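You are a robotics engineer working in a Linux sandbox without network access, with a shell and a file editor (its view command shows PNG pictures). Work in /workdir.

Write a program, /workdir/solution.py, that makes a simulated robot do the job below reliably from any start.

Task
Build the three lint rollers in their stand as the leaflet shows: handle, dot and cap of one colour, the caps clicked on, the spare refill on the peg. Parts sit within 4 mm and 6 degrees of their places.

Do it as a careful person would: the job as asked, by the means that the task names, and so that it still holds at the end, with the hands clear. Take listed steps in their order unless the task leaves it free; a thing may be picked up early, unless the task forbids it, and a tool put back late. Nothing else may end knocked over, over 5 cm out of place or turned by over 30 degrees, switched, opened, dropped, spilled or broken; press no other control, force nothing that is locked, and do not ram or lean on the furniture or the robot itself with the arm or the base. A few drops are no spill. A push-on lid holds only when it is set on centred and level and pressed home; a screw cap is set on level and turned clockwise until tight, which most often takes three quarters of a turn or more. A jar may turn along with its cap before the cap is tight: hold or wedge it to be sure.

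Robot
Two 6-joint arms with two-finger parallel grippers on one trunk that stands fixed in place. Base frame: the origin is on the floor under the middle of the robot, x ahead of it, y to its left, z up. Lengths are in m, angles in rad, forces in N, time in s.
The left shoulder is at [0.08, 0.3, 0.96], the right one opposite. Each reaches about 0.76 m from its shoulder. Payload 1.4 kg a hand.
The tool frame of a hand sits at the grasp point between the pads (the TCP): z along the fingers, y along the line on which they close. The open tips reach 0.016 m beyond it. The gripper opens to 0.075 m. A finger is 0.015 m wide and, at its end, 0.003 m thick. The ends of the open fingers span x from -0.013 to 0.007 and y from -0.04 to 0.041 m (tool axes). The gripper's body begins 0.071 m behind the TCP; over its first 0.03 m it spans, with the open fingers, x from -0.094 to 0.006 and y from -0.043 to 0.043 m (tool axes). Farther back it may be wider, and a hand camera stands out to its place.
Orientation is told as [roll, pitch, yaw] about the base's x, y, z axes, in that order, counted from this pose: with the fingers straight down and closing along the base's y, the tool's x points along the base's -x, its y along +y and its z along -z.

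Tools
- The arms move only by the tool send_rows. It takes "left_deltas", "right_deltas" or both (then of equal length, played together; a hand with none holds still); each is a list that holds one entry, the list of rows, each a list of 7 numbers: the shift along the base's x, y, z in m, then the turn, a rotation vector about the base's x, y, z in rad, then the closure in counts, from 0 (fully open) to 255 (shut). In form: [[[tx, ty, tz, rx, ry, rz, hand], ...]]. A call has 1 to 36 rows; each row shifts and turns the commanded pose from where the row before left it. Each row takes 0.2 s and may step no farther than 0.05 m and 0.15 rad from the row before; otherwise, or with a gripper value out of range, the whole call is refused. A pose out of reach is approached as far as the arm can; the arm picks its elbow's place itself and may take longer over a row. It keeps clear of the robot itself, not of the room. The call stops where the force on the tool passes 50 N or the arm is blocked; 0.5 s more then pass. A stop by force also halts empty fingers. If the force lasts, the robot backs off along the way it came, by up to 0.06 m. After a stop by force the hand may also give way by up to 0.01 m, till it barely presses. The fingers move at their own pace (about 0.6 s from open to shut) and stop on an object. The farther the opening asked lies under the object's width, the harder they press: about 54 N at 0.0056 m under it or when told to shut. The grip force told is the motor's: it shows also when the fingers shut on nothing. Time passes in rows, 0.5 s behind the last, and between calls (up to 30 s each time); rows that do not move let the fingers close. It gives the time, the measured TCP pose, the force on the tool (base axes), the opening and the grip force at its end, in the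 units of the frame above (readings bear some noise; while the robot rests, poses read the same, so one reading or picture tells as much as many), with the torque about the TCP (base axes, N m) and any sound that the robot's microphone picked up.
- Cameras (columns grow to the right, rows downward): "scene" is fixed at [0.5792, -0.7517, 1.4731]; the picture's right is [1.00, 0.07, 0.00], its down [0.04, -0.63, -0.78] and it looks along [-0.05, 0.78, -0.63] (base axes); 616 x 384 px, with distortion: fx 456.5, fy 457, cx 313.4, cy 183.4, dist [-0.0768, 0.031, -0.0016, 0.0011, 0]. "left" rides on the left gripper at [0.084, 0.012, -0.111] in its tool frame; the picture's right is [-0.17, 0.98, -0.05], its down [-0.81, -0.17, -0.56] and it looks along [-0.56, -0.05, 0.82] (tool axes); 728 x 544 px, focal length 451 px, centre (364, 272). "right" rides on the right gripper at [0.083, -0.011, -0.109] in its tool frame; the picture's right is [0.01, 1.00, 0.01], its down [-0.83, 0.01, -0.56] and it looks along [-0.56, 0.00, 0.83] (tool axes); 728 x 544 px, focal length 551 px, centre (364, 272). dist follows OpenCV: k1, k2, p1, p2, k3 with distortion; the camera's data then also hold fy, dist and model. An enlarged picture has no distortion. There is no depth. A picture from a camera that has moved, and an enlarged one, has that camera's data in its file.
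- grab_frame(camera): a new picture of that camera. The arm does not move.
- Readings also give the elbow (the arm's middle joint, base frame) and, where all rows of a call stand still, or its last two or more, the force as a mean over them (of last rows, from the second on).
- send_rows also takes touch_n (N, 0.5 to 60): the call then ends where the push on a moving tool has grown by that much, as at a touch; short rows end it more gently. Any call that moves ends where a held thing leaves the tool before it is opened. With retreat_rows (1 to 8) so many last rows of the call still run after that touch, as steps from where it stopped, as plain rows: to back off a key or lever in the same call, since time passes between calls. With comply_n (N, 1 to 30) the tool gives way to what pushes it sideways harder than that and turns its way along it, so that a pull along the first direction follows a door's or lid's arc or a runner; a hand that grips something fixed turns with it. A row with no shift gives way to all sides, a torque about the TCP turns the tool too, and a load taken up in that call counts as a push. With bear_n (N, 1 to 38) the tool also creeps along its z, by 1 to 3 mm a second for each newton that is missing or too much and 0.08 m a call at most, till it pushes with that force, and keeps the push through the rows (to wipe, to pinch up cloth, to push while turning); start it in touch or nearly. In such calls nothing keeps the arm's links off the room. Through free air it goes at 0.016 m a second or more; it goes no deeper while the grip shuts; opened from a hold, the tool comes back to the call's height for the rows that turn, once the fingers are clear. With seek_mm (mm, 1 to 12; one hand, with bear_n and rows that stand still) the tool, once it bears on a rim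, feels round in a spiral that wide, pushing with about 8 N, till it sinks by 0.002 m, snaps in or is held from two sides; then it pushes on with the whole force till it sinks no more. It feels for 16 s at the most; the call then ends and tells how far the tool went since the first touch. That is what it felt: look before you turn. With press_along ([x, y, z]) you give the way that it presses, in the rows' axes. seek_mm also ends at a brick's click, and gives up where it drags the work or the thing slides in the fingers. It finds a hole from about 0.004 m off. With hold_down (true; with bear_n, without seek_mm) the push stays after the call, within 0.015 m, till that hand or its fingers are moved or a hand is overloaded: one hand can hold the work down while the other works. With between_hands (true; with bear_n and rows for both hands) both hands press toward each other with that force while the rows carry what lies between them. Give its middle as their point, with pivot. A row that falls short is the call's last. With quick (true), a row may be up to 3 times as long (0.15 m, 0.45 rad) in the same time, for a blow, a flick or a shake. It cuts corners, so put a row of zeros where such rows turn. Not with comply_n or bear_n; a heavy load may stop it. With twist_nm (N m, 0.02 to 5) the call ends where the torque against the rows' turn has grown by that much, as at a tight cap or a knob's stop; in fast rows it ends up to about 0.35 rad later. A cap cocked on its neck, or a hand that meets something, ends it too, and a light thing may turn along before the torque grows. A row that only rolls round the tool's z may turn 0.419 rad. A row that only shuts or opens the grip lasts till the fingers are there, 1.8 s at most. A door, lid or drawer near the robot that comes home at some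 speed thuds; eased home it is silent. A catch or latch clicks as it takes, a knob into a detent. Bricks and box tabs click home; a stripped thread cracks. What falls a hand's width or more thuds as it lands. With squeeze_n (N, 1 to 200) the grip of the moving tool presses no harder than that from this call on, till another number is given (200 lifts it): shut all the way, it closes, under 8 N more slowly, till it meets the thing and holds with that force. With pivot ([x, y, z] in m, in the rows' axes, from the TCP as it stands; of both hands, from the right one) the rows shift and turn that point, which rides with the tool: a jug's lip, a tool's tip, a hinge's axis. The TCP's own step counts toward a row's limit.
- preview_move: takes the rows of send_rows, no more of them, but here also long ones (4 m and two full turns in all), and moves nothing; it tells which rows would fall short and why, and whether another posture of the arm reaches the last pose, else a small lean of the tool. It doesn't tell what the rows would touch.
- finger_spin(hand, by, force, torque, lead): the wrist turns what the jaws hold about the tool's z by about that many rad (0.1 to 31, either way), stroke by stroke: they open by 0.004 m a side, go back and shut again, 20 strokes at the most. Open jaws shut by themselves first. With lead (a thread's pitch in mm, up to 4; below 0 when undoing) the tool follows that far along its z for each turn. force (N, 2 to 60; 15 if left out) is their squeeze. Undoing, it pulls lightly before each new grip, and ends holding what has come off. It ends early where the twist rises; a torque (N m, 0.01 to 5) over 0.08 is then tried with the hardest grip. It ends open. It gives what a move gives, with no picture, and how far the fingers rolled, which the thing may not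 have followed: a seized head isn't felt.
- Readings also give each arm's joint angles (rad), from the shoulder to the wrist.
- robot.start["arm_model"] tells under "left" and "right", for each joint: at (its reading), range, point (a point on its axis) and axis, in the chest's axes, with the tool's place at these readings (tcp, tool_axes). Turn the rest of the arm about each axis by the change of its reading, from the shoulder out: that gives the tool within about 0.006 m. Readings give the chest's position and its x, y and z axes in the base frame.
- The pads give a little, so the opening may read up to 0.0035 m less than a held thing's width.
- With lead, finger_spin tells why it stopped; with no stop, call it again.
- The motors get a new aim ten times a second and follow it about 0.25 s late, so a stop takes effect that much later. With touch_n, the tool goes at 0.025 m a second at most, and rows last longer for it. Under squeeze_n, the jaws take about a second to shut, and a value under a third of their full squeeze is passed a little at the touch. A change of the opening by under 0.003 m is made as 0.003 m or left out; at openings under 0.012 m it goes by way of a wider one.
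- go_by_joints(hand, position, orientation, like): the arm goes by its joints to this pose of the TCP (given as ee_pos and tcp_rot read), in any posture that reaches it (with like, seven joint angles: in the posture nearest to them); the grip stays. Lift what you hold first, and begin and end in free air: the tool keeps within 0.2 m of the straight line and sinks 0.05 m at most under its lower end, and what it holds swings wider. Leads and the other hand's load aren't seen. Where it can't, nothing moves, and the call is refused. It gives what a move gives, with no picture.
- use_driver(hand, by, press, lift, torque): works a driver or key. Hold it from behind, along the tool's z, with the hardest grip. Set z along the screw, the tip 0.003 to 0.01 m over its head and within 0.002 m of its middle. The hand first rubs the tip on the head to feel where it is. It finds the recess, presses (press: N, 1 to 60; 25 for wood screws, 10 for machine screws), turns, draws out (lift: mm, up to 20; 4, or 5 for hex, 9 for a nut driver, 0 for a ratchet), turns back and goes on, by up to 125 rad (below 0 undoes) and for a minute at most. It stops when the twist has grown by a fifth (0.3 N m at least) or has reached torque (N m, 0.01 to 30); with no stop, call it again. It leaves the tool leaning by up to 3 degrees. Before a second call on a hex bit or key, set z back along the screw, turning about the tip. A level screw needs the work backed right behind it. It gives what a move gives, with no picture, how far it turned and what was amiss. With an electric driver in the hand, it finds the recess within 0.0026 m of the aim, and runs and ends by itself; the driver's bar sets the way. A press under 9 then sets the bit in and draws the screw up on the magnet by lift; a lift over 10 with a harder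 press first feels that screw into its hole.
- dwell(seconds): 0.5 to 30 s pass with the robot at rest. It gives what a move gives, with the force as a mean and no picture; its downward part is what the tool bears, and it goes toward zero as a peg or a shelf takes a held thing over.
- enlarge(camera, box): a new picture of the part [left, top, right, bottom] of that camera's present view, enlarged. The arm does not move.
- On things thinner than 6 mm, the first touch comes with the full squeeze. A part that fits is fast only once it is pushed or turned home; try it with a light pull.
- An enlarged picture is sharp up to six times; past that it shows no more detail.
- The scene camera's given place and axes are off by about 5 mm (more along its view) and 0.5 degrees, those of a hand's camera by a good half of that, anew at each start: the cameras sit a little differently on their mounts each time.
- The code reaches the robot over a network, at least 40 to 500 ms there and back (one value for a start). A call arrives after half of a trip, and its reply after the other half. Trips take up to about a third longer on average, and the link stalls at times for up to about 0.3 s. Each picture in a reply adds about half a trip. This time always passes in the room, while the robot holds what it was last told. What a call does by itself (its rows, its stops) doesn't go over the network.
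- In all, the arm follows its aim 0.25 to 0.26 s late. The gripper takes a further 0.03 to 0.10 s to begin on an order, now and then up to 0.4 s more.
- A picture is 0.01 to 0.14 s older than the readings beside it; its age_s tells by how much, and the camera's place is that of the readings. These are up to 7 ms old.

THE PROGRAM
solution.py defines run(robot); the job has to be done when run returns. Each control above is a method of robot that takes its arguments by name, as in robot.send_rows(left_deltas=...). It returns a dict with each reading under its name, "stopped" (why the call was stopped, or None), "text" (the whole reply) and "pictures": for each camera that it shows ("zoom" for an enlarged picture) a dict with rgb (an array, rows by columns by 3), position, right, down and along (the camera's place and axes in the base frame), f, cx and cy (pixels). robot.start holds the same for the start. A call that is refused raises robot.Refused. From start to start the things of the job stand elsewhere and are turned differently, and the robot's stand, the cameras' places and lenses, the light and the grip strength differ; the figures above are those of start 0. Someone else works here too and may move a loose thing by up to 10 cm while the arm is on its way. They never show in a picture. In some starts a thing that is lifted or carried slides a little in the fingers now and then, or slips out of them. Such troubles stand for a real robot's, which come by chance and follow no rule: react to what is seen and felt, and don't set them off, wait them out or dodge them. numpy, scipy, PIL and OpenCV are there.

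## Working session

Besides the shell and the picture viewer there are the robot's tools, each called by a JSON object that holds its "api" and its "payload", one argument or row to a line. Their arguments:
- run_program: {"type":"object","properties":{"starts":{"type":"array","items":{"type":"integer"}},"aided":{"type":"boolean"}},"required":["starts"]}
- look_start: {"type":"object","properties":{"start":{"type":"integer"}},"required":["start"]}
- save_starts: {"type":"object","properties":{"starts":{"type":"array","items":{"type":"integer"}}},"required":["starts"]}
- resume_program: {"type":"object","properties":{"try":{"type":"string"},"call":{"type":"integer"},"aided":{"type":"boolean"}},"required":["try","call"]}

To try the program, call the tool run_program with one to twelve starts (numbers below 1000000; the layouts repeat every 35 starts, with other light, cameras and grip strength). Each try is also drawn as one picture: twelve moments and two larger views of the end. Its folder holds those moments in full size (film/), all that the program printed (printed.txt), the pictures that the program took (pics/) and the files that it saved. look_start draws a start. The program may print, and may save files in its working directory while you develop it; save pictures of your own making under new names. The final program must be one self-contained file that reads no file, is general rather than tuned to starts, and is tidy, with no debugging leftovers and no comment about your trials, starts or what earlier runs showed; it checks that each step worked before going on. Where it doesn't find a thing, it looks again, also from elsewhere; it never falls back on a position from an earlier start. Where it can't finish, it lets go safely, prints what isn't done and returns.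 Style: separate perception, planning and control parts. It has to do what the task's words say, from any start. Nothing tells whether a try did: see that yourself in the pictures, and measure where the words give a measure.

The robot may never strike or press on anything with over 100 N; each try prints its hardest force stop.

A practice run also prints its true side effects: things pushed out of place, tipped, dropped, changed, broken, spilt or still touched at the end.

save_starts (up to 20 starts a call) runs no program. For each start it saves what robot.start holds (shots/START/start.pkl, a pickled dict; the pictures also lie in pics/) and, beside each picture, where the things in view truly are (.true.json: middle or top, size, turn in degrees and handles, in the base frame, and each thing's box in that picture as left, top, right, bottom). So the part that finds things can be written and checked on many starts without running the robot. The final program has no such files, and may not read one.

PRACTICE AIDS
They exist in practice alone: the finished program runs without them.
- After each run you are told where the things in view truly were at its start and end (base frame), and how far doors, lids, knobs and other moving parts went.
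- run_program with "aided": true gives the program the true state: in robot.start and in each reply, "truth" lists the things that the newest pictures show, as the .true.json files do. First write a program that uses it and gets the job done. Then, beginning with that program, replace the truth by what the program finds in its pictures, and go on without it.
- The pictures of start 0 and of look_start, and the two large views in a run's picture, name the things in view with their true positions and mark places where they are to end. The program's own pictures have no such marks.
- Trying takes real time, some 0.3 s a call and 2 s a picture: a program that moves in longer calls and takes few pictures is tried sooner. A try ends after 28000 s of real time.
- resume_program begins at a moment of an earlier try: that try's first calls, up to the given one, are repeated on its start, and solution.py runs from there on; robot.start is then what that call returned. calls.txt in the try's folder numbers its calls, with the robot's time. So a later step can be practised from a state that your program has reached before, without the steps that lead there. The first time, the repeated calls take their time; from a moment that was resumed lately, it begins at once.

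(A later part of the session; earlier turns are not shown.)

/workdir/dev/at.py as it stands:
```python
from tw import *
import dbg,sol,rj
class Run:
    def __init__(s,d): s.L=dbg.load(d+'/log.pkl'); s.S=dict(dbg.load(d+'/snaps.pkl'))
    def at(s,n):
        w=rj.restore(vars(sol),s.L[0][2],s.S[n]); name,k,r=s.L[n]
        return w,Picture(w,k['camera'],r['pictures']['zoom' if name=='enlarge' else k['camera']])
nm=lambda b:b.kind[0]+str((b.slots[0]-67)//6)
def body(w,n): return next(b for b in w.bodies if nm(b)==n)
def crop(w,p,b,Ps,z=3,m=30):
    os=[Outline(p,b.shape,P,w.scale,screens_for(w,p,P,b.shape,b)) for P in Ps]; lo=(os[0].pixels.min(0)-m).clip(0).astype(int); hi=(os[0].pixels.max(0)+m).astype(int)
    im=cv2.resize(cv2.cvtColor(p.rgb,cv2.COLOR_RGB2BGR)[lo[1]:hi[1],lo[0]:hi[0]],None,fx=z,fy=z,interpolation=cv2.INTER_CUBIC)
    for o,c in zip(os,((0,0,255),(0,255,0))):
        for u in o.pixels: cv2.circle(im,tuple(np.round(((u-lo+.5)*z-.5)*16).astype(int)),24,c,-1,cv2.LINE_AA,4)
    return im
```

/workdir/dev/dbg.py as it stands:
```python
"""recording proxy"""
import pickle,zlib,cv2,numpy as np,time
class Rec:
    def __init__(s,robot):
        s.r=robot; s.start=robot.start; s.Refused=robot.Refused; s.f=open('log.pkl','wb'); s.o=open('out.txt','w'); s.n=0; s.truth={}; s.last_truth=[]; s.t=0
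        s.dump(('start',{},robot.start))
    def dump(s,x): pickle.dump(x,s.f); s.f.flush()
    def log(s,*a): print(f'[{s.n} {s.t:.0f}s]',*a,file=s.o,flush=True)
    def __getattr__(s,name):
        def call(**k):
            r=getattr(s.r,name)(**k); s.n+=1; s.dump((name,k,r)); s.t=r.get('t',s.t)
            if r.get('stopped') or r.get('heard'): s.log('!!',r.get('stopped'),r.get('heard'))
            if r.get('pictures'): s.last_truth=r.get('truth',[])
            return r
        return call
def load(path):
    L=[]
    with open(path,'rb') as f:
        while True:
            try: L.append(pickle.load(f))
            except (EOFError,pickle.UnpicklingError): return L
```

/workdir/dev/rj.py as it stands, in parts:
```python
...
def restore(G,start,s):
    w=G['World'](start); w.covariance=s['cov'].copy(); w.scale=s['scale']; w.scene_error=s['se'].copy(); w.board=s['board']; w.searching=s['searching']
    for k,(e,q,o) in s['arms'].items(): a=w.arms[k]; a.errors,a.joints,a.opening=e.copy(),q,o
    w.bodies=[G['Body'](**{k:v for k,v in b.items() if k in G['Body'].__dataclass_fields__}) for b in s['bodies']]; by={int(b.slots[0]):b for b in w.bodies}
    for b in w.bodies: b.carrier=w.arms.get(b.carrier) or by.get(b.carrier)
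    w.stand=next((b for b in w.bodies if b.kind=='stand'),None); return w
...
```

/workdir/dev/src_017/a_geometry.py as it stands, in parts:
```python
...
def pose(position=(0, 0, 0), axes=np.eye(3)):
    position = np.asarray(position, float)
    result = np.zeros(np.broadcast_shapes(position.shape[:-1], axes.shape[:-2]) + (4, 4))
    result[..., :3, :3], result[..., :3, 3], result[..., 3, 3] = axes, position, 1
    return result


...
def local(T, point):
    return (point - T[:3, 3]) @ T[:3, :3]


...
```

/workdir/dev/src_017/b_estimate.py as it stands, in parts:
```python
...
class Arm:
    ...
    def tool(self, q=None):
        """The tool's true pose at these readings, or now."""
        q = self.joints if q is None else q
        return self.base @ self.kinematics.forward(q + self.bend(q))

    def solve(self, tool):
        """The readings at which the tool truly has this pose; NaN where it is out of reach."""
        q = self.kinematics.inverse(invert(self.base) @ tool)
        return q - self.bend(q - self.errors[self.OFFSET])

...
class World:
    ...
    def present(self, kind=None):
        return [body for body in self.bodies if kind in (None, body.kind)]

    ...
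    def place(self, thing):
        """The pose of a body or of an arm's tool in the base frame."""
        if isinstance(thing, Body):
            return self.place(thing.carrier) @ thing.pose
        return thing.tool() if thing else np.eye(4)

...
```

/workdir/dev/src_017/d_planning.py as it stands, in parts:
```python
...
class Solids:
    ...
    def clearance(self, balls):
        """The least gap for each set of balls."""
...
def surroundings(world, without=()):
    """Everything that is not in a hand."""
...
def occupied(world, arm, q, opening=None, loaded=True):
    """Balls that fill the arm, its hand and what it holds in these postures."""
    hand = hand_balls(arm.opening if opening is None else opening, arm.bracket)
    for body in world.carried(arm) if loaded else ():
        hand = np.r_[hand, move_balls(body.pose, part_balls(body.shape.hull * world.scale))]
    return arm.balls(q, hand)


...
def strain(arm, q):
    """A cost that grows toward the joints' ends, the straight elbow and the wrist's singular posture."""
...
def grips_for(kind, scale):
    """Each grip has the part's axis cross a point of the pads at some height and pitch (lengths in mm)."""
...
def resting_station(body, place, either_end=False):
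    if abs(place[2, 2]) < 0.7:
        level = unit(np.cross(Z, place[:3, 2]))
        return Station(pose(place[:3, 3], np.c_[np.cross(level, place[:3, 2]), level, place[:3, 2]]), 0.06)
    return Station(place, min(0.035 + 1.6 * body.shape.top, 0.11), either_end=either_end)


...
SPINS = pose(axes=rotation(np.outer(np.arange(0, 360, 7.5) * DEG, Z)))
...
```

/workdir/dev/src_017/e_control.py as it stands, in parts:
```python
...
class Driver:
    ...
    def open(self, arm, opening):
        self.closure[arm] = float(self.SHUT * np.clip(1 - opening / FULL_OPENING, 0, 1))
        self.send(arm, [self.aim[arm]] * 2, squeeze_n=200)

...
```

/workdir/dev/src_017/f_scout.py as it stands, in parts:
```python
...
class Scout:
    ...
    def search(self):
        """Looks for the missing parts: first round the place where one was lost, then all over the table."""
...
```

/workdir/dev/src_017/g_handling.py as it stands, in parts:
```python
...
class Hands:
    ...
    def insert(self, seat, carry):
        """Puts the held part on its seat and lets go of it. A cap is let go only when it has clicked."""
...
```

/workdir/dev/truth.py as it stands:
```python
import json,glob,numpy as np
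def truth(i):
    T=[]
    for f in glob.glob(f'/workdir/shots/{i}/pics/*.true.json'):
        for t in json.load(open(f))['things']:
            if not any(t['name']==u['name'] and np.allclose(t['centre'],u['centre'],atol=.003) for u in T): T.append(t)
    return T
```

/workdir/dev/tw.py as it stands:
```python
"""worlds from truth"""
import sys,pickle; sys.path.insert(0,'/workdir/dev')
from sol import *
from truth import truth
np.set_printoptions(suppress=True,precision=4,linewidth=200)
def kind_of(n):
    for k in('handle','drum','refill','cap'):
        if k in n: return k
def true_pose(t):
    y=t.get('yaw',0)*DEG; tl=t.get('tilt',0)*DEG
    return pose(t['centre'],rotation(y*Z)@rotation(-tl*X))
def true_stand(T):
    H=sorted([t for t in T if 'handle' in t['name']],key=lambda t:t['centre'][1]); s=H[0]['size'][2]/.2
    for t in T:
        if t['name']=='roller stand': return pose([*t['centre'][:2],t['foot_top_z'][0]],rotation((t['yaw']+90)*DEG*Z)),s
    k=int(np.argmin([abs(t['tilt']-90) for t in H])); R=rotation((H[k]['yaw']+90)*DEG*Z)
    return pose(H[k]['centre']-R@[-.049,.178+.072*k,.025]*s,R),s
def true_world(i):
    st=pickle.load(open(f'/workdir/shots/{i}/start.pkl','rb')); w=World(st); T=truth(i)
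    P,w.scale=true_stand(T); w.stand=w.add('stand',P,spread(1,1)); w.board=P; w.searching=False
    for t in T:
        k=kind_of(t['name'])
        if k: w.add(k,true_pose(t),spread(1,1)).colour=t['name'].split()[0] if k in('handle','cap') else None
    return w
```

```bash
cd /workdir && export OMP_NUM_THREADS=1 OPENBLAS_NUM_THREADS=1 && for d in runs/01[457]_*; do echo -n "$(basename $d): "; awk '/plan c.*take None/{p=$(NF-5)} /snap/{s=1} /press [1-9]/{f=$4; ff=$NF; if(s){printf "p%s F%s(%s  ",p,f,ff; s=0}} /blocked/&&/!!/{printf "p%s BLOCK ",p; s=0}' $d/out.txt; echo; done; python3 - <<'E'
import sys; sys.path.insert(0,'dev')
import dbg,numpy as np
L=dbg.load('runs/017_start15/log.pkl')
tot=np.zeros(6)
for n in range(353,360):
    name,k,r=L[n]
    if name=='send_rows':
        d=np.array(k['right_deltas'][0]); tot+=d[:,:6].sum(0)
        print(n,len(d),tot.round(3),r['right_ee_pos'],r['right_tcp_rot'],r['right_ft_force'],r['right_moment'],r['t'],r['stopped'],r.get('heard'))
E
```

```text
014_start0: p51 F6(6.4]  p51 F18(16.9]  
014_start13: p51 F6(6.9]  p51 F18(16.8]  
014_start2: p42 F6(7.3]  
014_start3: p42 F6(5.4]  p42 F12(10.5]  
015_start1: p51 F23(22.9]  p57 F18(18.4]  
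015_start10: p29 F18(17.0]  p42 F23(22.5]  p48 F18(19.0]  
015_start12: p42 F23(19.5]  p50 F28(27.1]  
015_start15: p42 F23(21.7]  p51 F23(20.8]  p51 F18(15.8]  
015_start16: 
015_start17: p45 F18(18.8]  p51 F18(18.1]  p57 F18(16.8]  
015_start4: 
015_start5: p54 F18(18.5]  p42 F12(11.6]  p65 F18(13.6]  
015_start7: p46 F23(22.2]  
015_start8: p42 F6(5.5]  p42 F12(12.0]  
015_start9: 
017_start1: p48 F23(21.9]  p53 F23(21.4]  p59 F23(20.9]  
017_start10: p41 F23(21.7]  p44 F23(21.8]  
017_start11: p66 F18(17.3]  p62 F23(20.6]  p59 F18(15.8]  
017_start12: p35 F23(21.1]  p44 F23(21.0]  p51 F23(19.8]  
017_start14: p65 F18(16.6]  p41 F23(20.0]  p66 F12(12.8]  
017_start15: p32 BLOCK p47 F23(21.0]  p48 F18(17.3]  
017_start18: p58 F12(11.4]  p56 F12(10.7]  
017_start19: p44 F23(20.2]  p50 F23(20.6]  p56 F23(20.0]  
017_start4: p44 F6(6.2]  p56 F6(4.1]  p56 F18(17.6]  
017_start41: p53 F23(22.7]  p50 F23(20.5]  p50 F23(19.1]  
017_start7: p44 F23(20.7]  p44 F23(19.0]  p49 F18(16.1]  
353 10 [-0.02  -0.016 -0.061 -0.115  0.144  0.   ] [0.5413, 0.0987, 0.9854] [-0.028, -1.095, 0.819] [-0.5, -0.5, 5.3] [0.09, -0.06, -0.03] 1120.4 None None
354 10 [-0.047 -0.039 -0.117 -0.24   0.297 -0.003] [0.5388, 0.0995, 0.9806] [-0.019, -1.08, 0.817] [0.6, 0.4, 11.8] [0.02, 0.02, 0.03] 1123.4 None None
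355 10 [-0.079 -0.065 -0.166 -0.366  0.449 -0.005] [0.5361, 0.0969, 0.9748] [-0.012, -1.065, 0.813] [-0.6, 1.0, 16.4] [0.12, -0.1, 0.02] 1126.3 None None
356 10 [-0.109 -0.09  -0.199 -0.47   0.576 -0.006] [0.54, 0.1002, 0.9868] [-0.044, -1.115, 0.845] [-3.5, -3.7, -0.2] [0.06, -0.24, -0.01] 1129.7 stopped in row 10 (right hand): the arm was blocked; the commanded pose is now the measured one snap
357 10 [-0.107 -0.091 -0.198 -0.478  0.591 -0.017] [0.539, 0.0982, 0.9864] [-0.021, -1.077, 0.813] [-4.5, -5.1, -2.7] [0.09, -0.15, 0.02] 1132.7 None None
358 2 [-0.107 -0.091 -0.198 -0.478  0.591 -0.017] [0.5391, 0.097, 0.9858] [-0.019, -1.073, 0.81] [-3.4, -2.0, 0.1] [0.04, -0.1, 0.0] 1134.2 None None
359 12 [-0.11  -0.094 -0.164 -0.494  0.614 -0.019] [0.5337, 0.0942, 1.0009] [0.009, -0.996, 0.787] [-1.4, -1.6, -1.5] [0.02, -0.01, 0.04] 1137.5 None None
```

```bash
cd /workdir && for d in runs/01[457]_*; do python3 - $d <<'E'
import sys,re
d=sys.argv[1]; held=None; cur=None; ent=False
for l in open(d+'/out.txt'):
    m=re.search(r'plan (\w+) ',l)
    if m: cur=m.group(1)
    if ' close ' in l: held=cur; ent=False; k=0
    if 'offset' in l: ent=True
    if 'DONE' in l or 'set_down' in l: held=None
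    if held and ' pic ' in l:
        k+=1
        m=re.search(held+r':([\d.]+)mm,([\d.]+)d',l)
        if m and not ent and (float(m.group(1))>3.5 or float(m.group(2))>4): print(d[5:],k,l[:12],m.group(0))
        m=re.search(r'MISS.*'+held+r':0\.\d+( |$)',l)
        if m and not ent: print(d[5:],k,' '.join(l.split())[:90])
E
done | head -70
```

```text
014_start13 6 [360 1094s]  c13:0.8mm,4.6d
014_start3 1 [125 395s]   h9:3.7mm,1.1d
014_start3 1 [355 1024s] pic right MISS d7:0.36
014_start3 2 [355 1024s] pic right MISS d7:0.06
014_start3 3 [358 1037s] pic right MISS d7:0.36
014_start3 4 [358 1037s] pic right MISS d7:0.04
014_start3 5 [360 1043s] pic left h8 h9 h10 r3 d5 d6 MISS r2:0.09 d7:0.44
014_start3 6 [362 1046s] pic left h8 h9 h10 r3 d5 d6 MISS r2:0.09 d7:0.43
014_start3 7 [364 1052s] pic left h8 r3 d6 MISS r2:0.36 d7:0.54
015_start10 1 [387 1160s]  c13:6.0mm,4.1d
015_start10 3 [391 1169s]  c13:4.9mm,0.9d
015_start10 1 [406 1215s]  c13:6.8mm,0.7d
015_start10 3 [410 1224s]  c13:4.6mm,0.6d
015_start10 3 [459 1355s]  c12:3.7mm,0.3d
015_start10 4 [461 1358s]  c12:4.1mm,1.0d
015_start10 3 [522 1506s]  c11:4.8mm,0.4d
015_start10 4 [524 1509s]  c11:5.8mm,1.2d
015_start15 5 [84 298s]    h9:4.8mm,2.2d
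015_start15 1 [341 1116s]  c13:3.7mm,8.5d
015_start15 2 [345 1123s]  c13:8.8mm,0.9d
015_start15 3 [345 1123s]  c13:5.8mm,0.7d
015_start15 4 [349 1130s]  c13:5.2mm,0.6d
015_start15 5 [349 1130s]  c13:8.5mm,0.3d
015_start15 6 [376 1222s]  c13:2.1mm,4.1d
015_start16 1 [73 238s]    h10:3.6mm,1.0d
015_start17 5 [340 989s] pic left r1 r2 d13 MISS r3:0.58
015_start4 4 [152 472s]   h8:6.3mm,3.4d
015_start4 5 [154 478s]   h8:3.7mm,1.5d
015_start7 4 [423 1211s]  c11:0.2mm,8.5d
017_start4 1 [264 763s] pic right MISS d13:0.53
017_start4 2 [264 763s] pic right MISS d13:0.52
017_start4 3 [266 770s] pic right MISS d13:0.47
017_start4 4 [266 770s] pic right MISS d13:0.47
017_start4 5 [268 774s]   d13:8.4mm,6.7d
```

```bash
cd /workdir && cat dev/src/f_scout.py && sed -n 150,430p dev/src/c_vision.py
```

```text
# ======================================================================================================
# Skills: looking about
# ======================================================================================================

# Turn from the arm's own direction, elevation and roll (rad), distance (m).
CALIBRATION_VIEWS = ((0, 0.9, 0, 0.42), (0.5, 1.0, 0.7, 0.34), (-0.5, 1.0, -0.7, 0.34), (-0.6, 0.6, 1.2, 0.33),
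                     (0, 0.5, 0, 0.36), (0.6, 0.6, -1.2, 0.33), (0, 1.2, 0, 0.25))
# A point in the board's frame (m) and the turn from the arm's own direction (rad).
SURVEY_VIEWS = ((0.12, -0.25, 0.4), (0.04, -0.27, 0), (0.12, -0.25, -0.4), (-0.08, -0.27, -0.5), (-0.1, -0.12, 0.3),
                (0.04, -0.03, 0), (-0.1, 0.05, 0), (-0.08, 0.17, -0.3), (0.04, 0.17, -0.4), (-0.05, 0.27, 0),
                (-0.05, 0.27, 0.5))


class Scout:
    """Takes the cameras to where they see what is to be known."""

    def __init__(self, robot, world, driver):
        self.robot, self.world, self.driver = robot, world, driver
        self.dots = [[] for _ in DOTS]  # their tints
        self.last_seen = None  # the point on the table under a part that has just been lost

    def picture(self, arm):
        return Picture(self.world, arm.side, self.robot.grab_frame(camera=arm.side)["pictures"][arm.side])

    def scene_picture(self, target, span):
        """The scene camera's view of so wide a span round the target, or None if it is out of view."""
        scene, seen = self.robot.start["pictures"]["scene"], local(self.world.camera("scene"), target)
        size = np.array(np.shape(scene["rgb"])[1::-1])
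        pixel = scene["f"] * seen[:2] / seen[2] + (scene["cx"], scene["cy"])
        if np.any(abs(pixel - size / 2) > 0.52 * size):
            return None
        half = size * np.clip(scene["f"] * span / seen[2] / size[1], 1 / 6, 0.9) / 2
        middle = pixel.clip(half, size - half)
        reply = self.robot.enlarge(camera="scene", box=np.r_[middle - half, middle + half].astype(int).tolist())
        return Picture(self.world, "scene", reply["pictures"]["zoom"])

    def view(self, arm, target, turn=0.0, **wishes):
        """A picture of the target, turned by so much from the arm's own direction; None if the arm has no view."""
        posture = plan_view(self.world, arm, target, turn, **wishes)
        return self.picture(arm) if posture is not None and self.driver.reach(arm, posture) else None

    def study(self, *pictures):
        """Corrects the world by the pictures. Returns the bodies that were seen."""
        seen = []
        for picture in filter(None, pictures):
            picture.locate(self.world)
            seen += observe(self.world, picture)
        return seen

    def look(self, *arms):
        """Looks with each of these hands from where it is."""
        return self.study(*map(self.picture, arms))

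    def free_arm_near(self, point):
        return min(self.world.arms.values(),
                   key=lambda arm: len(self.world.carried(arm)) + length(arm.kinematics.points[0] - point))

    def look_for_stand(self):
        world = self.world
        for ahead, aside, arm in itertools.product((0.11, 0, 0.23), (0, 0.15), world.arms.values()):
            if not world.carried(arm):
                self.driver.rest(world.other(arm))
                target = between_arms(world) + (ahead, aside * np.sign(arm.kinematics.points[1, 1]), -0.3)
                picture = self.view(arm, target, elevation=1.0, distance=0.42)
                if picture and sight_stand(world, picture) and world.stand in self.study(picture):
                    return
        raise Impasse("the stand is nowhere to be seen")

    def calibrate(self):
        """Looks at the stand from many postures, which tells the errors of the arms and their cameras."""
        world = self.world
        self.look_for_stand()
        for arm in world.arms.values():
            self.driver.rest(world.other(arm))
            for turn, elevation, roll, distance in CALIBRATION_VIEWS:
                middle = world.stand.pose[:3, 3]
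                picture = self.view(arm, middle, turn, elevation=elevation, roll=roll, distance=distance)
                if picture and np.trace(world.doubt(world.stand, arm.side, middle)[:3, :3]) > 0.008 ** 2:
                    sight_stand(world, picture)
                if self.study(picture):
                    world.board = world.stand.pose
                    for dot, tint in dot_tints(world, picture).items():
                        self.dots[dot].append(tint)
        if not all(self.dots):
            raise Setback("the stand's dots were not all seen")

    def search(self):
        """Looks for the missing parts: first round the place where one was lost, then all over the table."""
        world, pictures, rounds = self.world, [], []
        if self.last_seen is not None:
            rounds.append([(self.last_seen, turn, 1.05) for turn in (0.5, 0, -0.5)])
        for sign, elevation, size in ((1, 1.05, 1), (-1, 0.8, 1.4)):
            rounds.append([(transform(world.board, size * np.array([[x, y, 0]]))[0], sign * turn, elevation)
                           for x, y, turn in SURVEY_VIEWS])
        for views in rounds:
            for arm in world.arms.values():
                self.driver.rest(arm)
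            try:
                world.searching = True
                for picture in filter(None, self.survey(views)):
                    self.study(picture)
                    pictures.append(picture)
            finally:
                world.searching = False
            find_parts(world, pictures)
            if not missing_kinds(world):
                break
        self.last_seen = None

    def survey(self, views):
        for arm, group in itertools.groupby(views, lambda view: self.free_arm_near(view[0])):
            for target, turn, elevation in group:
                yield self.view(arm, target, turn, elevation=elevation, distance=0.42)
            self.driver.rest(arm)
        for target, _, _ in views[1::4]:
            yield self.scene_picture(target, 0.42)

    def is_there(self, body):
        """Looks at a body from up to three sides."""
        target = self.world.place(body)[:3, 3]
        arm = self.free_arm_near(target)
        for turn, elevation in ((0, 0.8), (0.6, 0.5), (-0.6, 1.0)):
            if body in self.study(self.view(arm, target, turn, elevation=elevation, distance=0.3)):
                return True
            self.driver.rest(self.world.other(arm))
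        return False

    def check(self, bodies):
        """Makes sure that these bodies are where they are thought to be."""
        for body in bodies:
            if body.misses and not self.is_there(body):
                if body is self.world.stand:
                    self.look_for_stand()
                else:
                    self.lose(body)
                raise Setback(f"a {body.kind} is no longer where it was")

    def lose(self, body):
        self.last_seen = self.world.place(body)[:3, 3] * [1, 1, 0] + self.world.board[2, 3] * Z
        self.world.bodies.remove(body)
MODEL_NOISE = np.diag(np.r_[spread(0.2, 0.15), 0.004, 0.4] ** 2)
FEWEST_POINTS = 14


def fine_fit(picture, shape, place, scale, covariance, screens, move):
    """Draws the outline, moved by so much, onto the nearest edges."""
    for reach in (4, 2.5, 1.5):
        outline = Outline(picture, shape, nudged(place, move[:6]), scale + move[6], screens)
        if len(outline) < FEWEST_POINTS:
            return None
        pixels = outline.pixels + move[7] * outline.normals
        offsets, contrast = picture.nearest_edges(pixels, outline.normals, reach)
        match = picture.edge_match((pixels + offsets[:, None] * outline.normals)[None], outline.normals, 0)[0]
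        targets = offsets + outline.slopes @ move
        for tolerance in reach * np.array([0.7, 0.5, 0.35, 0.35]):
            near = 1 / (1 + ((targets - outline.slopes @ move) / tolerance) ** 2) ** 2
            weights = near * (match > 0) * contrast ** 2 / (contrast ** 2 + 0.04 ** 2) / 0.5 ** 2
            information, pull = outline.slopes.T * weights @ outline.slopes, outline.slopes.T * weights @ targets
            move = np.linalg.solve(np.linalg.inv(covariance) + information, pull)
    quality = np.mean((abs(targets - outline.slopes @ move) < 1) & (match > 0.15))
    inner = (pixels - 2.2 * outline.normals)[outline.is_rim if outline.is_rim.sum() > 5 else slice(None)]
    colour = np.median(sample(picture.rgb, inner[None])[0], axis=0)
    return Sighting(information, pull, quality, outline.share, colour).blurred(MODEL_NOISE)


def fit(picture, shape, place, scale, covariance, screens):
    """Fits the shape at this place or, failing that, near it. None if too little of it would be in view."""
    covariance = covariance + MODEL_NOISE
    outline = Outline(picture, shape, place, scale, screens)
    if len(outline) < FEWEST_POINTS or outline.share < 0.15:
        return None
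    sightings = [fine_fit(picture, shape, place, scale, covariance, screens, np.zeros(8))]
    if not sightings[0] or sightings[0].quality < 0.9:
        sightings.append(fine_fit(picture, shape, place, scale, covariance, screens,
                                  coarse_fit(picture, outline, covariance)))
    return max(filter(None, sightings), key=lambda found: found.quality + 0.04 * (found is sightings[0]), default=None)


def screens_for(world, picture, place, shape, without=None):
    """The shapes and places of the bodies that may hide some of this one."""
    screens, towards = [], place[:3, 3] - picture.eye
    for body in world.present():
        frame = world.place(body)
        other = frame[:3, 3] - picture.eye
        span = 1.2 * (shape.reach / length(towards) + body.shape.reach / length(other))
        if body is not without and angle_between(towards, other) < span:
            screens.append((body.shape, frame))
    return screens


def tint_of(colours):
    """The colour without its brightness."""
    logs = np.log(np.asarray(colours, np.float32) + 25)
    return logs - logs.mean(axis=-1, keepdims=True)


def may_be(kind, colours):
    """Whether a part of this kind can have these colours, under any light."""
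    strength, brightness = length(tint_of(colours)), np.mean(colours, axis=-1)
    if kind in ("handle", "cap"):
        return (strength > 0.14) | (brightness < 90)
    return (strength < 0.32) & (brightness > 50 if kind == "refill" else brightness < 140)


def slack_of(body):
    """How far a body may have shifted unnoticed."""
    if body.kind == "stand":
        return spread((3, 3, 0.3), (0.1, 0.1, 1))
    return spread(4, 5) if isinstance(body.carrier, Arm) else spread(2, 2)


def is_in_view(world, picture, body):
    """False for a body that is outside the picture, and for a drum that is inside its refill."""
    if body.kind == "drum" and isinstance(body.carrier, Body) and world.carried(body.carrier, "refill"):
        return False
    pixel, depth, _ = picture.project(world.place(body)[:3, 3])
    return np.all(abs(pixel - picture.size / 2) < picture.size / 2 + picture.focal * body.shape.reach / depth)


def observe_body(world, picture, body):
    """Corrects the world by the body's outline in the picture. Tells whether it was seen."""
    place = world.place(body)
    matrix = np.zeros((8, len(world.covariance)))
    matrix[:6] = world.sensitivity(body, place[:3, 3]) - world.sensitivity(picture.camera, place[:3, 3])
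    matrix[6, world.scale_slot] = 1
    unmoved, slack = matrix @ world.covariance @ matrix.T, matrix[:, body.slots] * slack_of(body)
    moved = unmoved + slack @ slack.T
    screens = screens_for(world, picture, place, body.shape, body)
    sighting = fit(picture, body.shape, place, world.scale, moved, screens)
    if sighting is None:
        return False
    is_near = body is world.stand or isinstance(body.carrier, Arm) and body.carrier.side == picture.camera
    is_plain = sighting.share > (0.3 if is_near else 0.52)
    if sighting.quality < (0.6 if may_be(body.kind, sighting.colour) else 0.8):
        body.misses += is_plain
        return False
    if sighting.evidence(moved) > sighting.evidence(unmoved) + 2:
        if not is_plain or sighting.quality < 0.72:
            return False
        world.loosen(body.slots, slack_of(body))
    world.update(matrix, sighting.information, sighting.pull)
    picture.locate(world)
    body.misses = 0
    body.tints.append(tint_of(sighting.colour))
    return True


def observe(world, picture):
    """Corrects the world by all that the picture shows, and returns the bodies that were seen."""
    bodies = [body for kind in ("stand", "handle", "refill", "drum", "cap") for body in world.present(kind)]
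    return [body for body in bodies if is_in_view(world, picture, body) and observe_body(world, picture, body)]


def coloured_spots(picture):
    """Pixel and largest width of each small, strongly coloured oval."""
    spots = []
    strength = length(picture.logs - picture.logs.mean(axis=2, keepdims=True))
    for threshold in (0.6, 0.45, 0.33, 0.24, 0.17):
        for contour in cv2.findContours(np.uint8(strength > threshold), cv2.RETR_LIST, cv2.CHAIN_APPROX_NONE)[0]:
            area = -cv2.contourArea(contour, oriented=True)
            if 30 < area < 3000:
                centre, widths, _ = cv2.fitEllipse(contour)
                is_new = all(length(np.subtract(centre, spot[:2])) > 5 for spot in spots)
                if is_new and area > 0.9 * np.pi / 4 * widths[0] * widths[1] and min(widths) > 0.3 * max(widths):
                    spots.append((*centre, max(widths)))
    return np.reshape(spots, (-1, 3))


def find_stand(world, picture):
    """The stand's pose as this picture alone tells it, from three evenly spaced dots in a row."""
    spots = coloured_spots(picture)
    rays = picture.rays(spots[:, :2])
    depths = 1 / np.maximum(-rays[:, 2], 0.1)
    points, widths = rays * depths[:, None], spots[:, 2] / picture.focal * depths
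    best, shape, dots = (0.65, None), SHAPES["stand"], DOTS * MM * world.scale
    for first, last in itertools.permutations(range(len(spots)), 2):
        row, middle = points[first] - points[last], (points[first] + points[last]) / 2
        size = length(dots[0] - dots[2]) / length(row)
        between = length(points - middle).argmin()
        if size * length(points[between] - middle) < 0.005 and np.all(abs(size * widths[[first, between, last]] - 0.015) < 0.004):
            place = pose(picture.eye + size * middle, np.c_[np.cross(unit(row), Z), unit(row), Z]) @ pose(-dots[1])
            sighting = fit(picture, shape, place, world.scale, np.diag(np.r_[spread(3, 4), 0.01, 0] ** 2), [])
            if sighting and sighting.quality > best[0]:
                best = sighting.quality, place
    return best[1]


def sight_stand(world, picture):
    """Brings the estimate near enough to the stand in this picture for its outline to be fitted."""
    place = find_stand(world, picture)
    if place is None:
        return False
    if world.stand is None:
        world.stand, world.board = world.add("stand", place, spread(60, (0.05, 0.05, 10))), place
    elif world.stand.misses and not world.searching:
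        world.stand.pose = pose([*place[:2, 3], world.stand.pose[2, 3]], place[:3, :3])
        world.loosen(world.stand.slots, spread((20, 20, 0), (0, 0, 5)))
    for dot in DOTS[::2]:
        found, expected = transform(place, dot[None] * MM * world.scale)[0], world.on_stand(dot)
        across = aligned(picture.pose, unit(found - picture.eye))[:3, :2].T
        matrix = (world.sensitivity(world.stand, expected) - world.sensitivity(picture.camera, expected))[:3]
        found = transform(world.camera(picture.camera) @ invert(picture.pose), found[None])[0]
        world.assume(across @ matrix, across @ (found - expected), 0.003)
    picture.locate(world)
    return True


def resting_ways(world, kind, fallen):
    """The axes and the height of the middle with which a part rests as it was set out, or when it has fallen."""
    shape = SHAPES[kind]
    if kind == "handle":
        yaws, tilt, height = (range(0, 360, 6), 82, 22.8 * MM) if fallen else (range(-15, 16, 5), 90, 24.5 * MM)
    elif not fallen:
        yaws, tilt, height = [0], 0, shape.top
    else:
        yaws, tilt, height = ([0], 180, shape.top) if kind == "cap" else (range(0, 180, 10), 90, shape.radius)
    return [world.board[:3, :3] @ rotation(yaw * DEG * Z) @ rotation(tilt * DEG * Y) for yaw in yaws], height * world.scale


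def candidates(world, pictures, kind, fallen):
    """Places on the table where the part's outline best meets edges in all the pictures."""
    shape, (ways, height) = SHAPES[kind], resting_ways(world, kind, fallen)
    step = 0.004 if len(ways) == 1 else 0.006
    cells = np.mgrid[-0.042:0.042:step, -0.042:0.042:step, 0:1].reshape(3, -1).T
    scored = []
    for tile in np.mgrid[-0.22:0.3:0.084, -0.52:0.5:0.084, 0:1].reshape(3, -1).T:
        centres = transform(world.board, tile + cells)
        centres[:, 2] = world.support_height(centres) + height
        views, votes = [], 0
        for picture in pictures:
            pixels, _, shown = picture.project(centres)
            if shown.any():
                shown &= ~picture.robot_hides(centres)
                views.append((picture, shown))
                votes += shown * (may_be(kind, sample(picture.rgb, pixels[None])[0]) - 0.3)
        chosen = np.flatnonzero(votes > 0)
        for axes in ways if len(chosen) else ():
            total, weight = np.zeros(len(chosen)), 1.5
            for picture, shown in views:
                if shown[chosen].any():
                    outline = Outline(picture, shape, pose(centres[chosen].mean(axis=0), axes), world.scale, spacing=8)
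                    pixels, _, inside = picture.project(centres[chosen, None] + outline.levers)
                    total += shown[chosen] * (inside * picture.edge_match(pixels, outline.normals, 2)).mean(axis=1)
                    weight += shown[chosen] * inside.mean(axis=1)
            scored += [(score, centre, axes) for score, centre in zip(total / weight, centres[chosen]) if score > 0.1]
    places = []
    for _, centre, axes in sorted(scored, key=lambda entry: -entry[0])[:3000]:
        if len(places) < 16 and all(length(place[:3, 3] - centre) > 0.018 for place in places):
            places.append(pose(centre, axes))
    return places


def confirm(world, pictures, kind, place):
    """Fits a candidate to all the pictures. Gives its place and tints, or None if they do not show such a part."""
    shape, camera_doubt = SHAPES[kind], np.diag(np.r_[spread(1.2, 0.3), 0.005, 0] ** 2)
    screens = {picture: screens_for(world, picture, place, shape) for picture in pictures}
    shares = {picture: Outline(picture, shape, place, world.scale, screens[picture]).share for picture in pictures}
    covariance, votes, tints = np.diag(np.r_[spread((5, 5, 3), 6), 0, 0] ** 2), 0, []
    for picture in sorted(pictures, key=shares.get, reverse=True)[:7]:
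        sighting = fit(picture, shape, place, world.scale, covariance + camera_doubt, screens[picture])
        if sighting and sighting.quality > 0.7 and may_be(kind, sighting.colour):
            move, covariance = sighting.blurred(camera_doubt).posterior(covariance)
            place, votes = nudged(place, move[:6]), votes + sighting.share
            tints.append(tint_of(sighting.colour))
        elif sighting:
            votes -= sighting.share * (0.7 if sighting.quality < 0.55 else 0.2)
        if votes < -1.5:
            break
    return (place, tints) if votes > 1.2 else None


def is_taken(world, kind, place):
    """Whether a known body is in the way of a part at this place."""
    axis = transform(place, np.outer(np.linspace(-0.7, 0.7, 9) * SHAPES[kind].top, Z))
    for body in world.present():
        points = local(world.place(body), axis)[:, None] / world.scale
        x, y, bottom, top, radius = body.shape.hull.T
        near = np.hypot(points[..., 0] - x, points[..., 1] - y) < radius + SHAPES[kind].hull[:, 4].min() / 2
        if (near & (points[..., 2] > bottom) & (points[..., 2] < top)).any():
            return True
    return False


KIT = {"refill": 4, "drum": 3, "handle": 3, "cap": 3}


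def missing_kinds(world):
    return [kind for kind, count in KIT.items() if len(world.present(kind)) < count]


def find_parts(world, pictures):
    """Adds the missing parts that the pictures show."""
    for fallen in (False, True):
        pending = [(kind, place) for kind in missing_kinds(world) for place in candidates(world, pictures, kind, fallen)]
        for kind, place in 2 * pending:  # a part may pass only when it is known what hides some of it
            if kind in missing_kinds(world) and not is_taken(world, kind, place):
                found = confirm(world, pictures, kind, place)
                if found and not is_taken(world, kind, found[0]):
                    world.add(kind, found[0], spread(1.5, 1)).tints = found[1]


def dot_tints(world, picture):
    """The tints of those of the stand's dots that the picture shows."""
    dots = np.array([world.on_stand(dot) for dot in DOTS])
    pixels, _, shown = picture.project(dots)
    tints = tint_of(sample(picture.rgb, pixels[None])[0])
    return {dot: tints[dot] for dot in np.flatnonzero(shown & ~picture.robot_hides(dots))}


def parts_by_dot(world, kind, dots):
    """Shares out the known parts of a kind among the dots, given by their tints, so that the colours agree best."""
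    parts = world.present(kind)
    misfit = [[length(np.mean(part.tints, axis=0) - np.mean(dot, axis=0)) ** 2 for dot in dots] for part in parts]
    order = min(itertools.permutations(range(len(dots)), len(parts)),
                key=lambda order: sum(row[dot] for row, dot in zip(misfit, order)))
    return dict(zip(order, parts))
```

```bash
cd /workdir/dev && export OMP_NUM_THREADS=1 OPENBLAS_NUM_THREADS=1 && cat > fc.py <<'E'
from at import *
R=Run('/workdir/runs/017_start10'); w=rj.restore(vars(sol),R.L[0][2],R.S[-342]); b=max([b for b in w.present('cap') if b.carrier is None],key=lambda b:b.pose[0,3])
a=w.arms['right']; k=a.kinematics; print(b.pose, abs(k.bones), k.shoulder, k.straight, k.low,k.high, local(w.board,b.pose[:3,3]), w.scale)
solids=surroundings(w,[b]); st=resting_station(b,w.place(b))
for g in grips_for('cap',w.scale):
    p=np.degrees(np.arctan2(-g.tool[2,2],-g.tool[2,0]))
    if not 0<p<60: continue
    tools=st.pose@SPINS@g.tool; q=a.solve(tools); ok=np.isfinite(q).all(-1)
    if not ok.any(): print(round(p),'unreach'); continue
    cl=solids.clearance(occupied(w,a,q[ok],.034)); i=np.argmax(q[ok][:,2])
    print(round(p),'n',ok.sum(),'true pitch',np.degrees(np.arcsin(-tools[ok][i,2,2])).round(1),'q',q[ok][i].round(2),'strain',strain(a,q[ok]).round(1),'clear',(cl*1e3).round(0))
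E
python3 fc.py; python3 - <<'E'
import sys; sys.path.insert(0,'/workdir/dev')
from truth import truth
import numpy as np
rows=[]
for i in range(20):
    T=truth(i)
    for t in T:
        if any(k in t['name'] for k in('cap','drum','refill')):
            c=np.array(t['centre']); r=min(np.hypot(c[0]-.06,c[1]-s) for s in(.3,-.3))
            rows.append((round(r,3),i,t['name'],c.round(3).tolist(),t.get('tilt',0)))
for k in('cap','drum','refill'): print(*[r for r in sorted(rows,reverse=True) if k in r[2]][:7],sep='\n')
E
```

```text
[[ 0.9706  0.0621  0.2326  0.7326]
 [-0.0607  0.9981 -0.0131 -0.1857]
 [-0.233  -0.0014  0.9725  0.762 ]
 [ 0.      0.      0.      1.    ]] [0.264  0.2522 0.074 ] (0.019971969066564066+0.96j) 0.2404034481337627 [-2.5831 -1.5359  0.0349 -1.5359  0.0349 -2.0595] [3.0194 2.0595 3.0543 1.5359 3.1067 2.0595] [ 0.1237 -0.0785  0.0065] 0.9914678503138424
24 n 7 true pitch 37.0 q [ 0.15  1.33  0.77  0.19  1.51 -0.06] strain [1.4 0.9 0.9 1.1 1.8 inf inf] clear [-16. -12. -13.  -5.  -7. -10. -32.]
27 n 5 true pitch 40.0 q [ 0.15  1.4   0.59  0.35  1.51 -0.07] strain [inf 2.5 2.2 inf inf] clear [-11. -12.  -5.   0.   1.]
30 unreach
33 unreach
36 unreach
39 unreach
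42 unreach
45 unreach
48 unreach
51 unreach
54 unreach
57 unreach
60 unreach
(np.float64(0.695), 3, 'orange end cap', [0.697, -0.023, 0.751], 0)
(np.float64(0.672), 15, 'orange end cap', [0.714, -0.147, 0.745], 10)
(np.float64(0.67), 10, 'orange end cap', [0.721, -0.191, 0.76], 14)
(np.float64(0.617), 7, 'teal end cap', [0.665, -0.179, 0.751], 0)
(np.float64(0.615), 12, 'orange end cap', [0.654, -0.139, 0.76], 0)
(np.float64(0.613), 13, 'orange end cap', [0.659, -0.17, 0.754], 14)
(np.float64(0.609), 17, 'orange end cap', [0.658, -0.184, 0.755], 0)
(np.float64(0.68), 10, 'roller drum', [0.719, -0.466, 0.795], 0)
(np.float64(0.673), 15, 'roller drum', [0.732, -0.257, 0.783], 0)
(np.float64(0.672), 7, 'roller drum', [0.732, -0.289, 0.786], 0)
(np.float64(0.67), 9, 'roller drum', [0.728, -0.255, 0.764], 88)
(np.float64(0.67), 0, 'roller drum', [0.721, -0.189, 0.786], 0)
(np.float64(0.665), 17, 'roller drum', [0.718, -0.397, 0.759], 90)
(np.float64(0.624), 19, 'roller drum', [0.666, -0.448, 0.788], 0)
(np.float64(0.673), 17, 'lint refill', [0.731, -0.356, 0.767], 87)
(np.float64(0.672), 10, 'lint refill', [0.731, -0.326, 0.798], 8)
(np.float64(0.672), 3, 'lint refill', [0.728, -0.225, 0.791], 0)
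(np.float64(0.631), 0, 'lint refill', [0.691, -0.284, 0.792], 0)
(np.float64(0.609), 13, 'lint refill', [0.668, -0.266, 0.792], 9)
(np.float64(0.605), 1, 'lint refill', [0.645, -0.454, 0.791], 0)
(np.float64(0.602), 16, 'lint refill', [0.661, -0.332, 0.789], 0)
```

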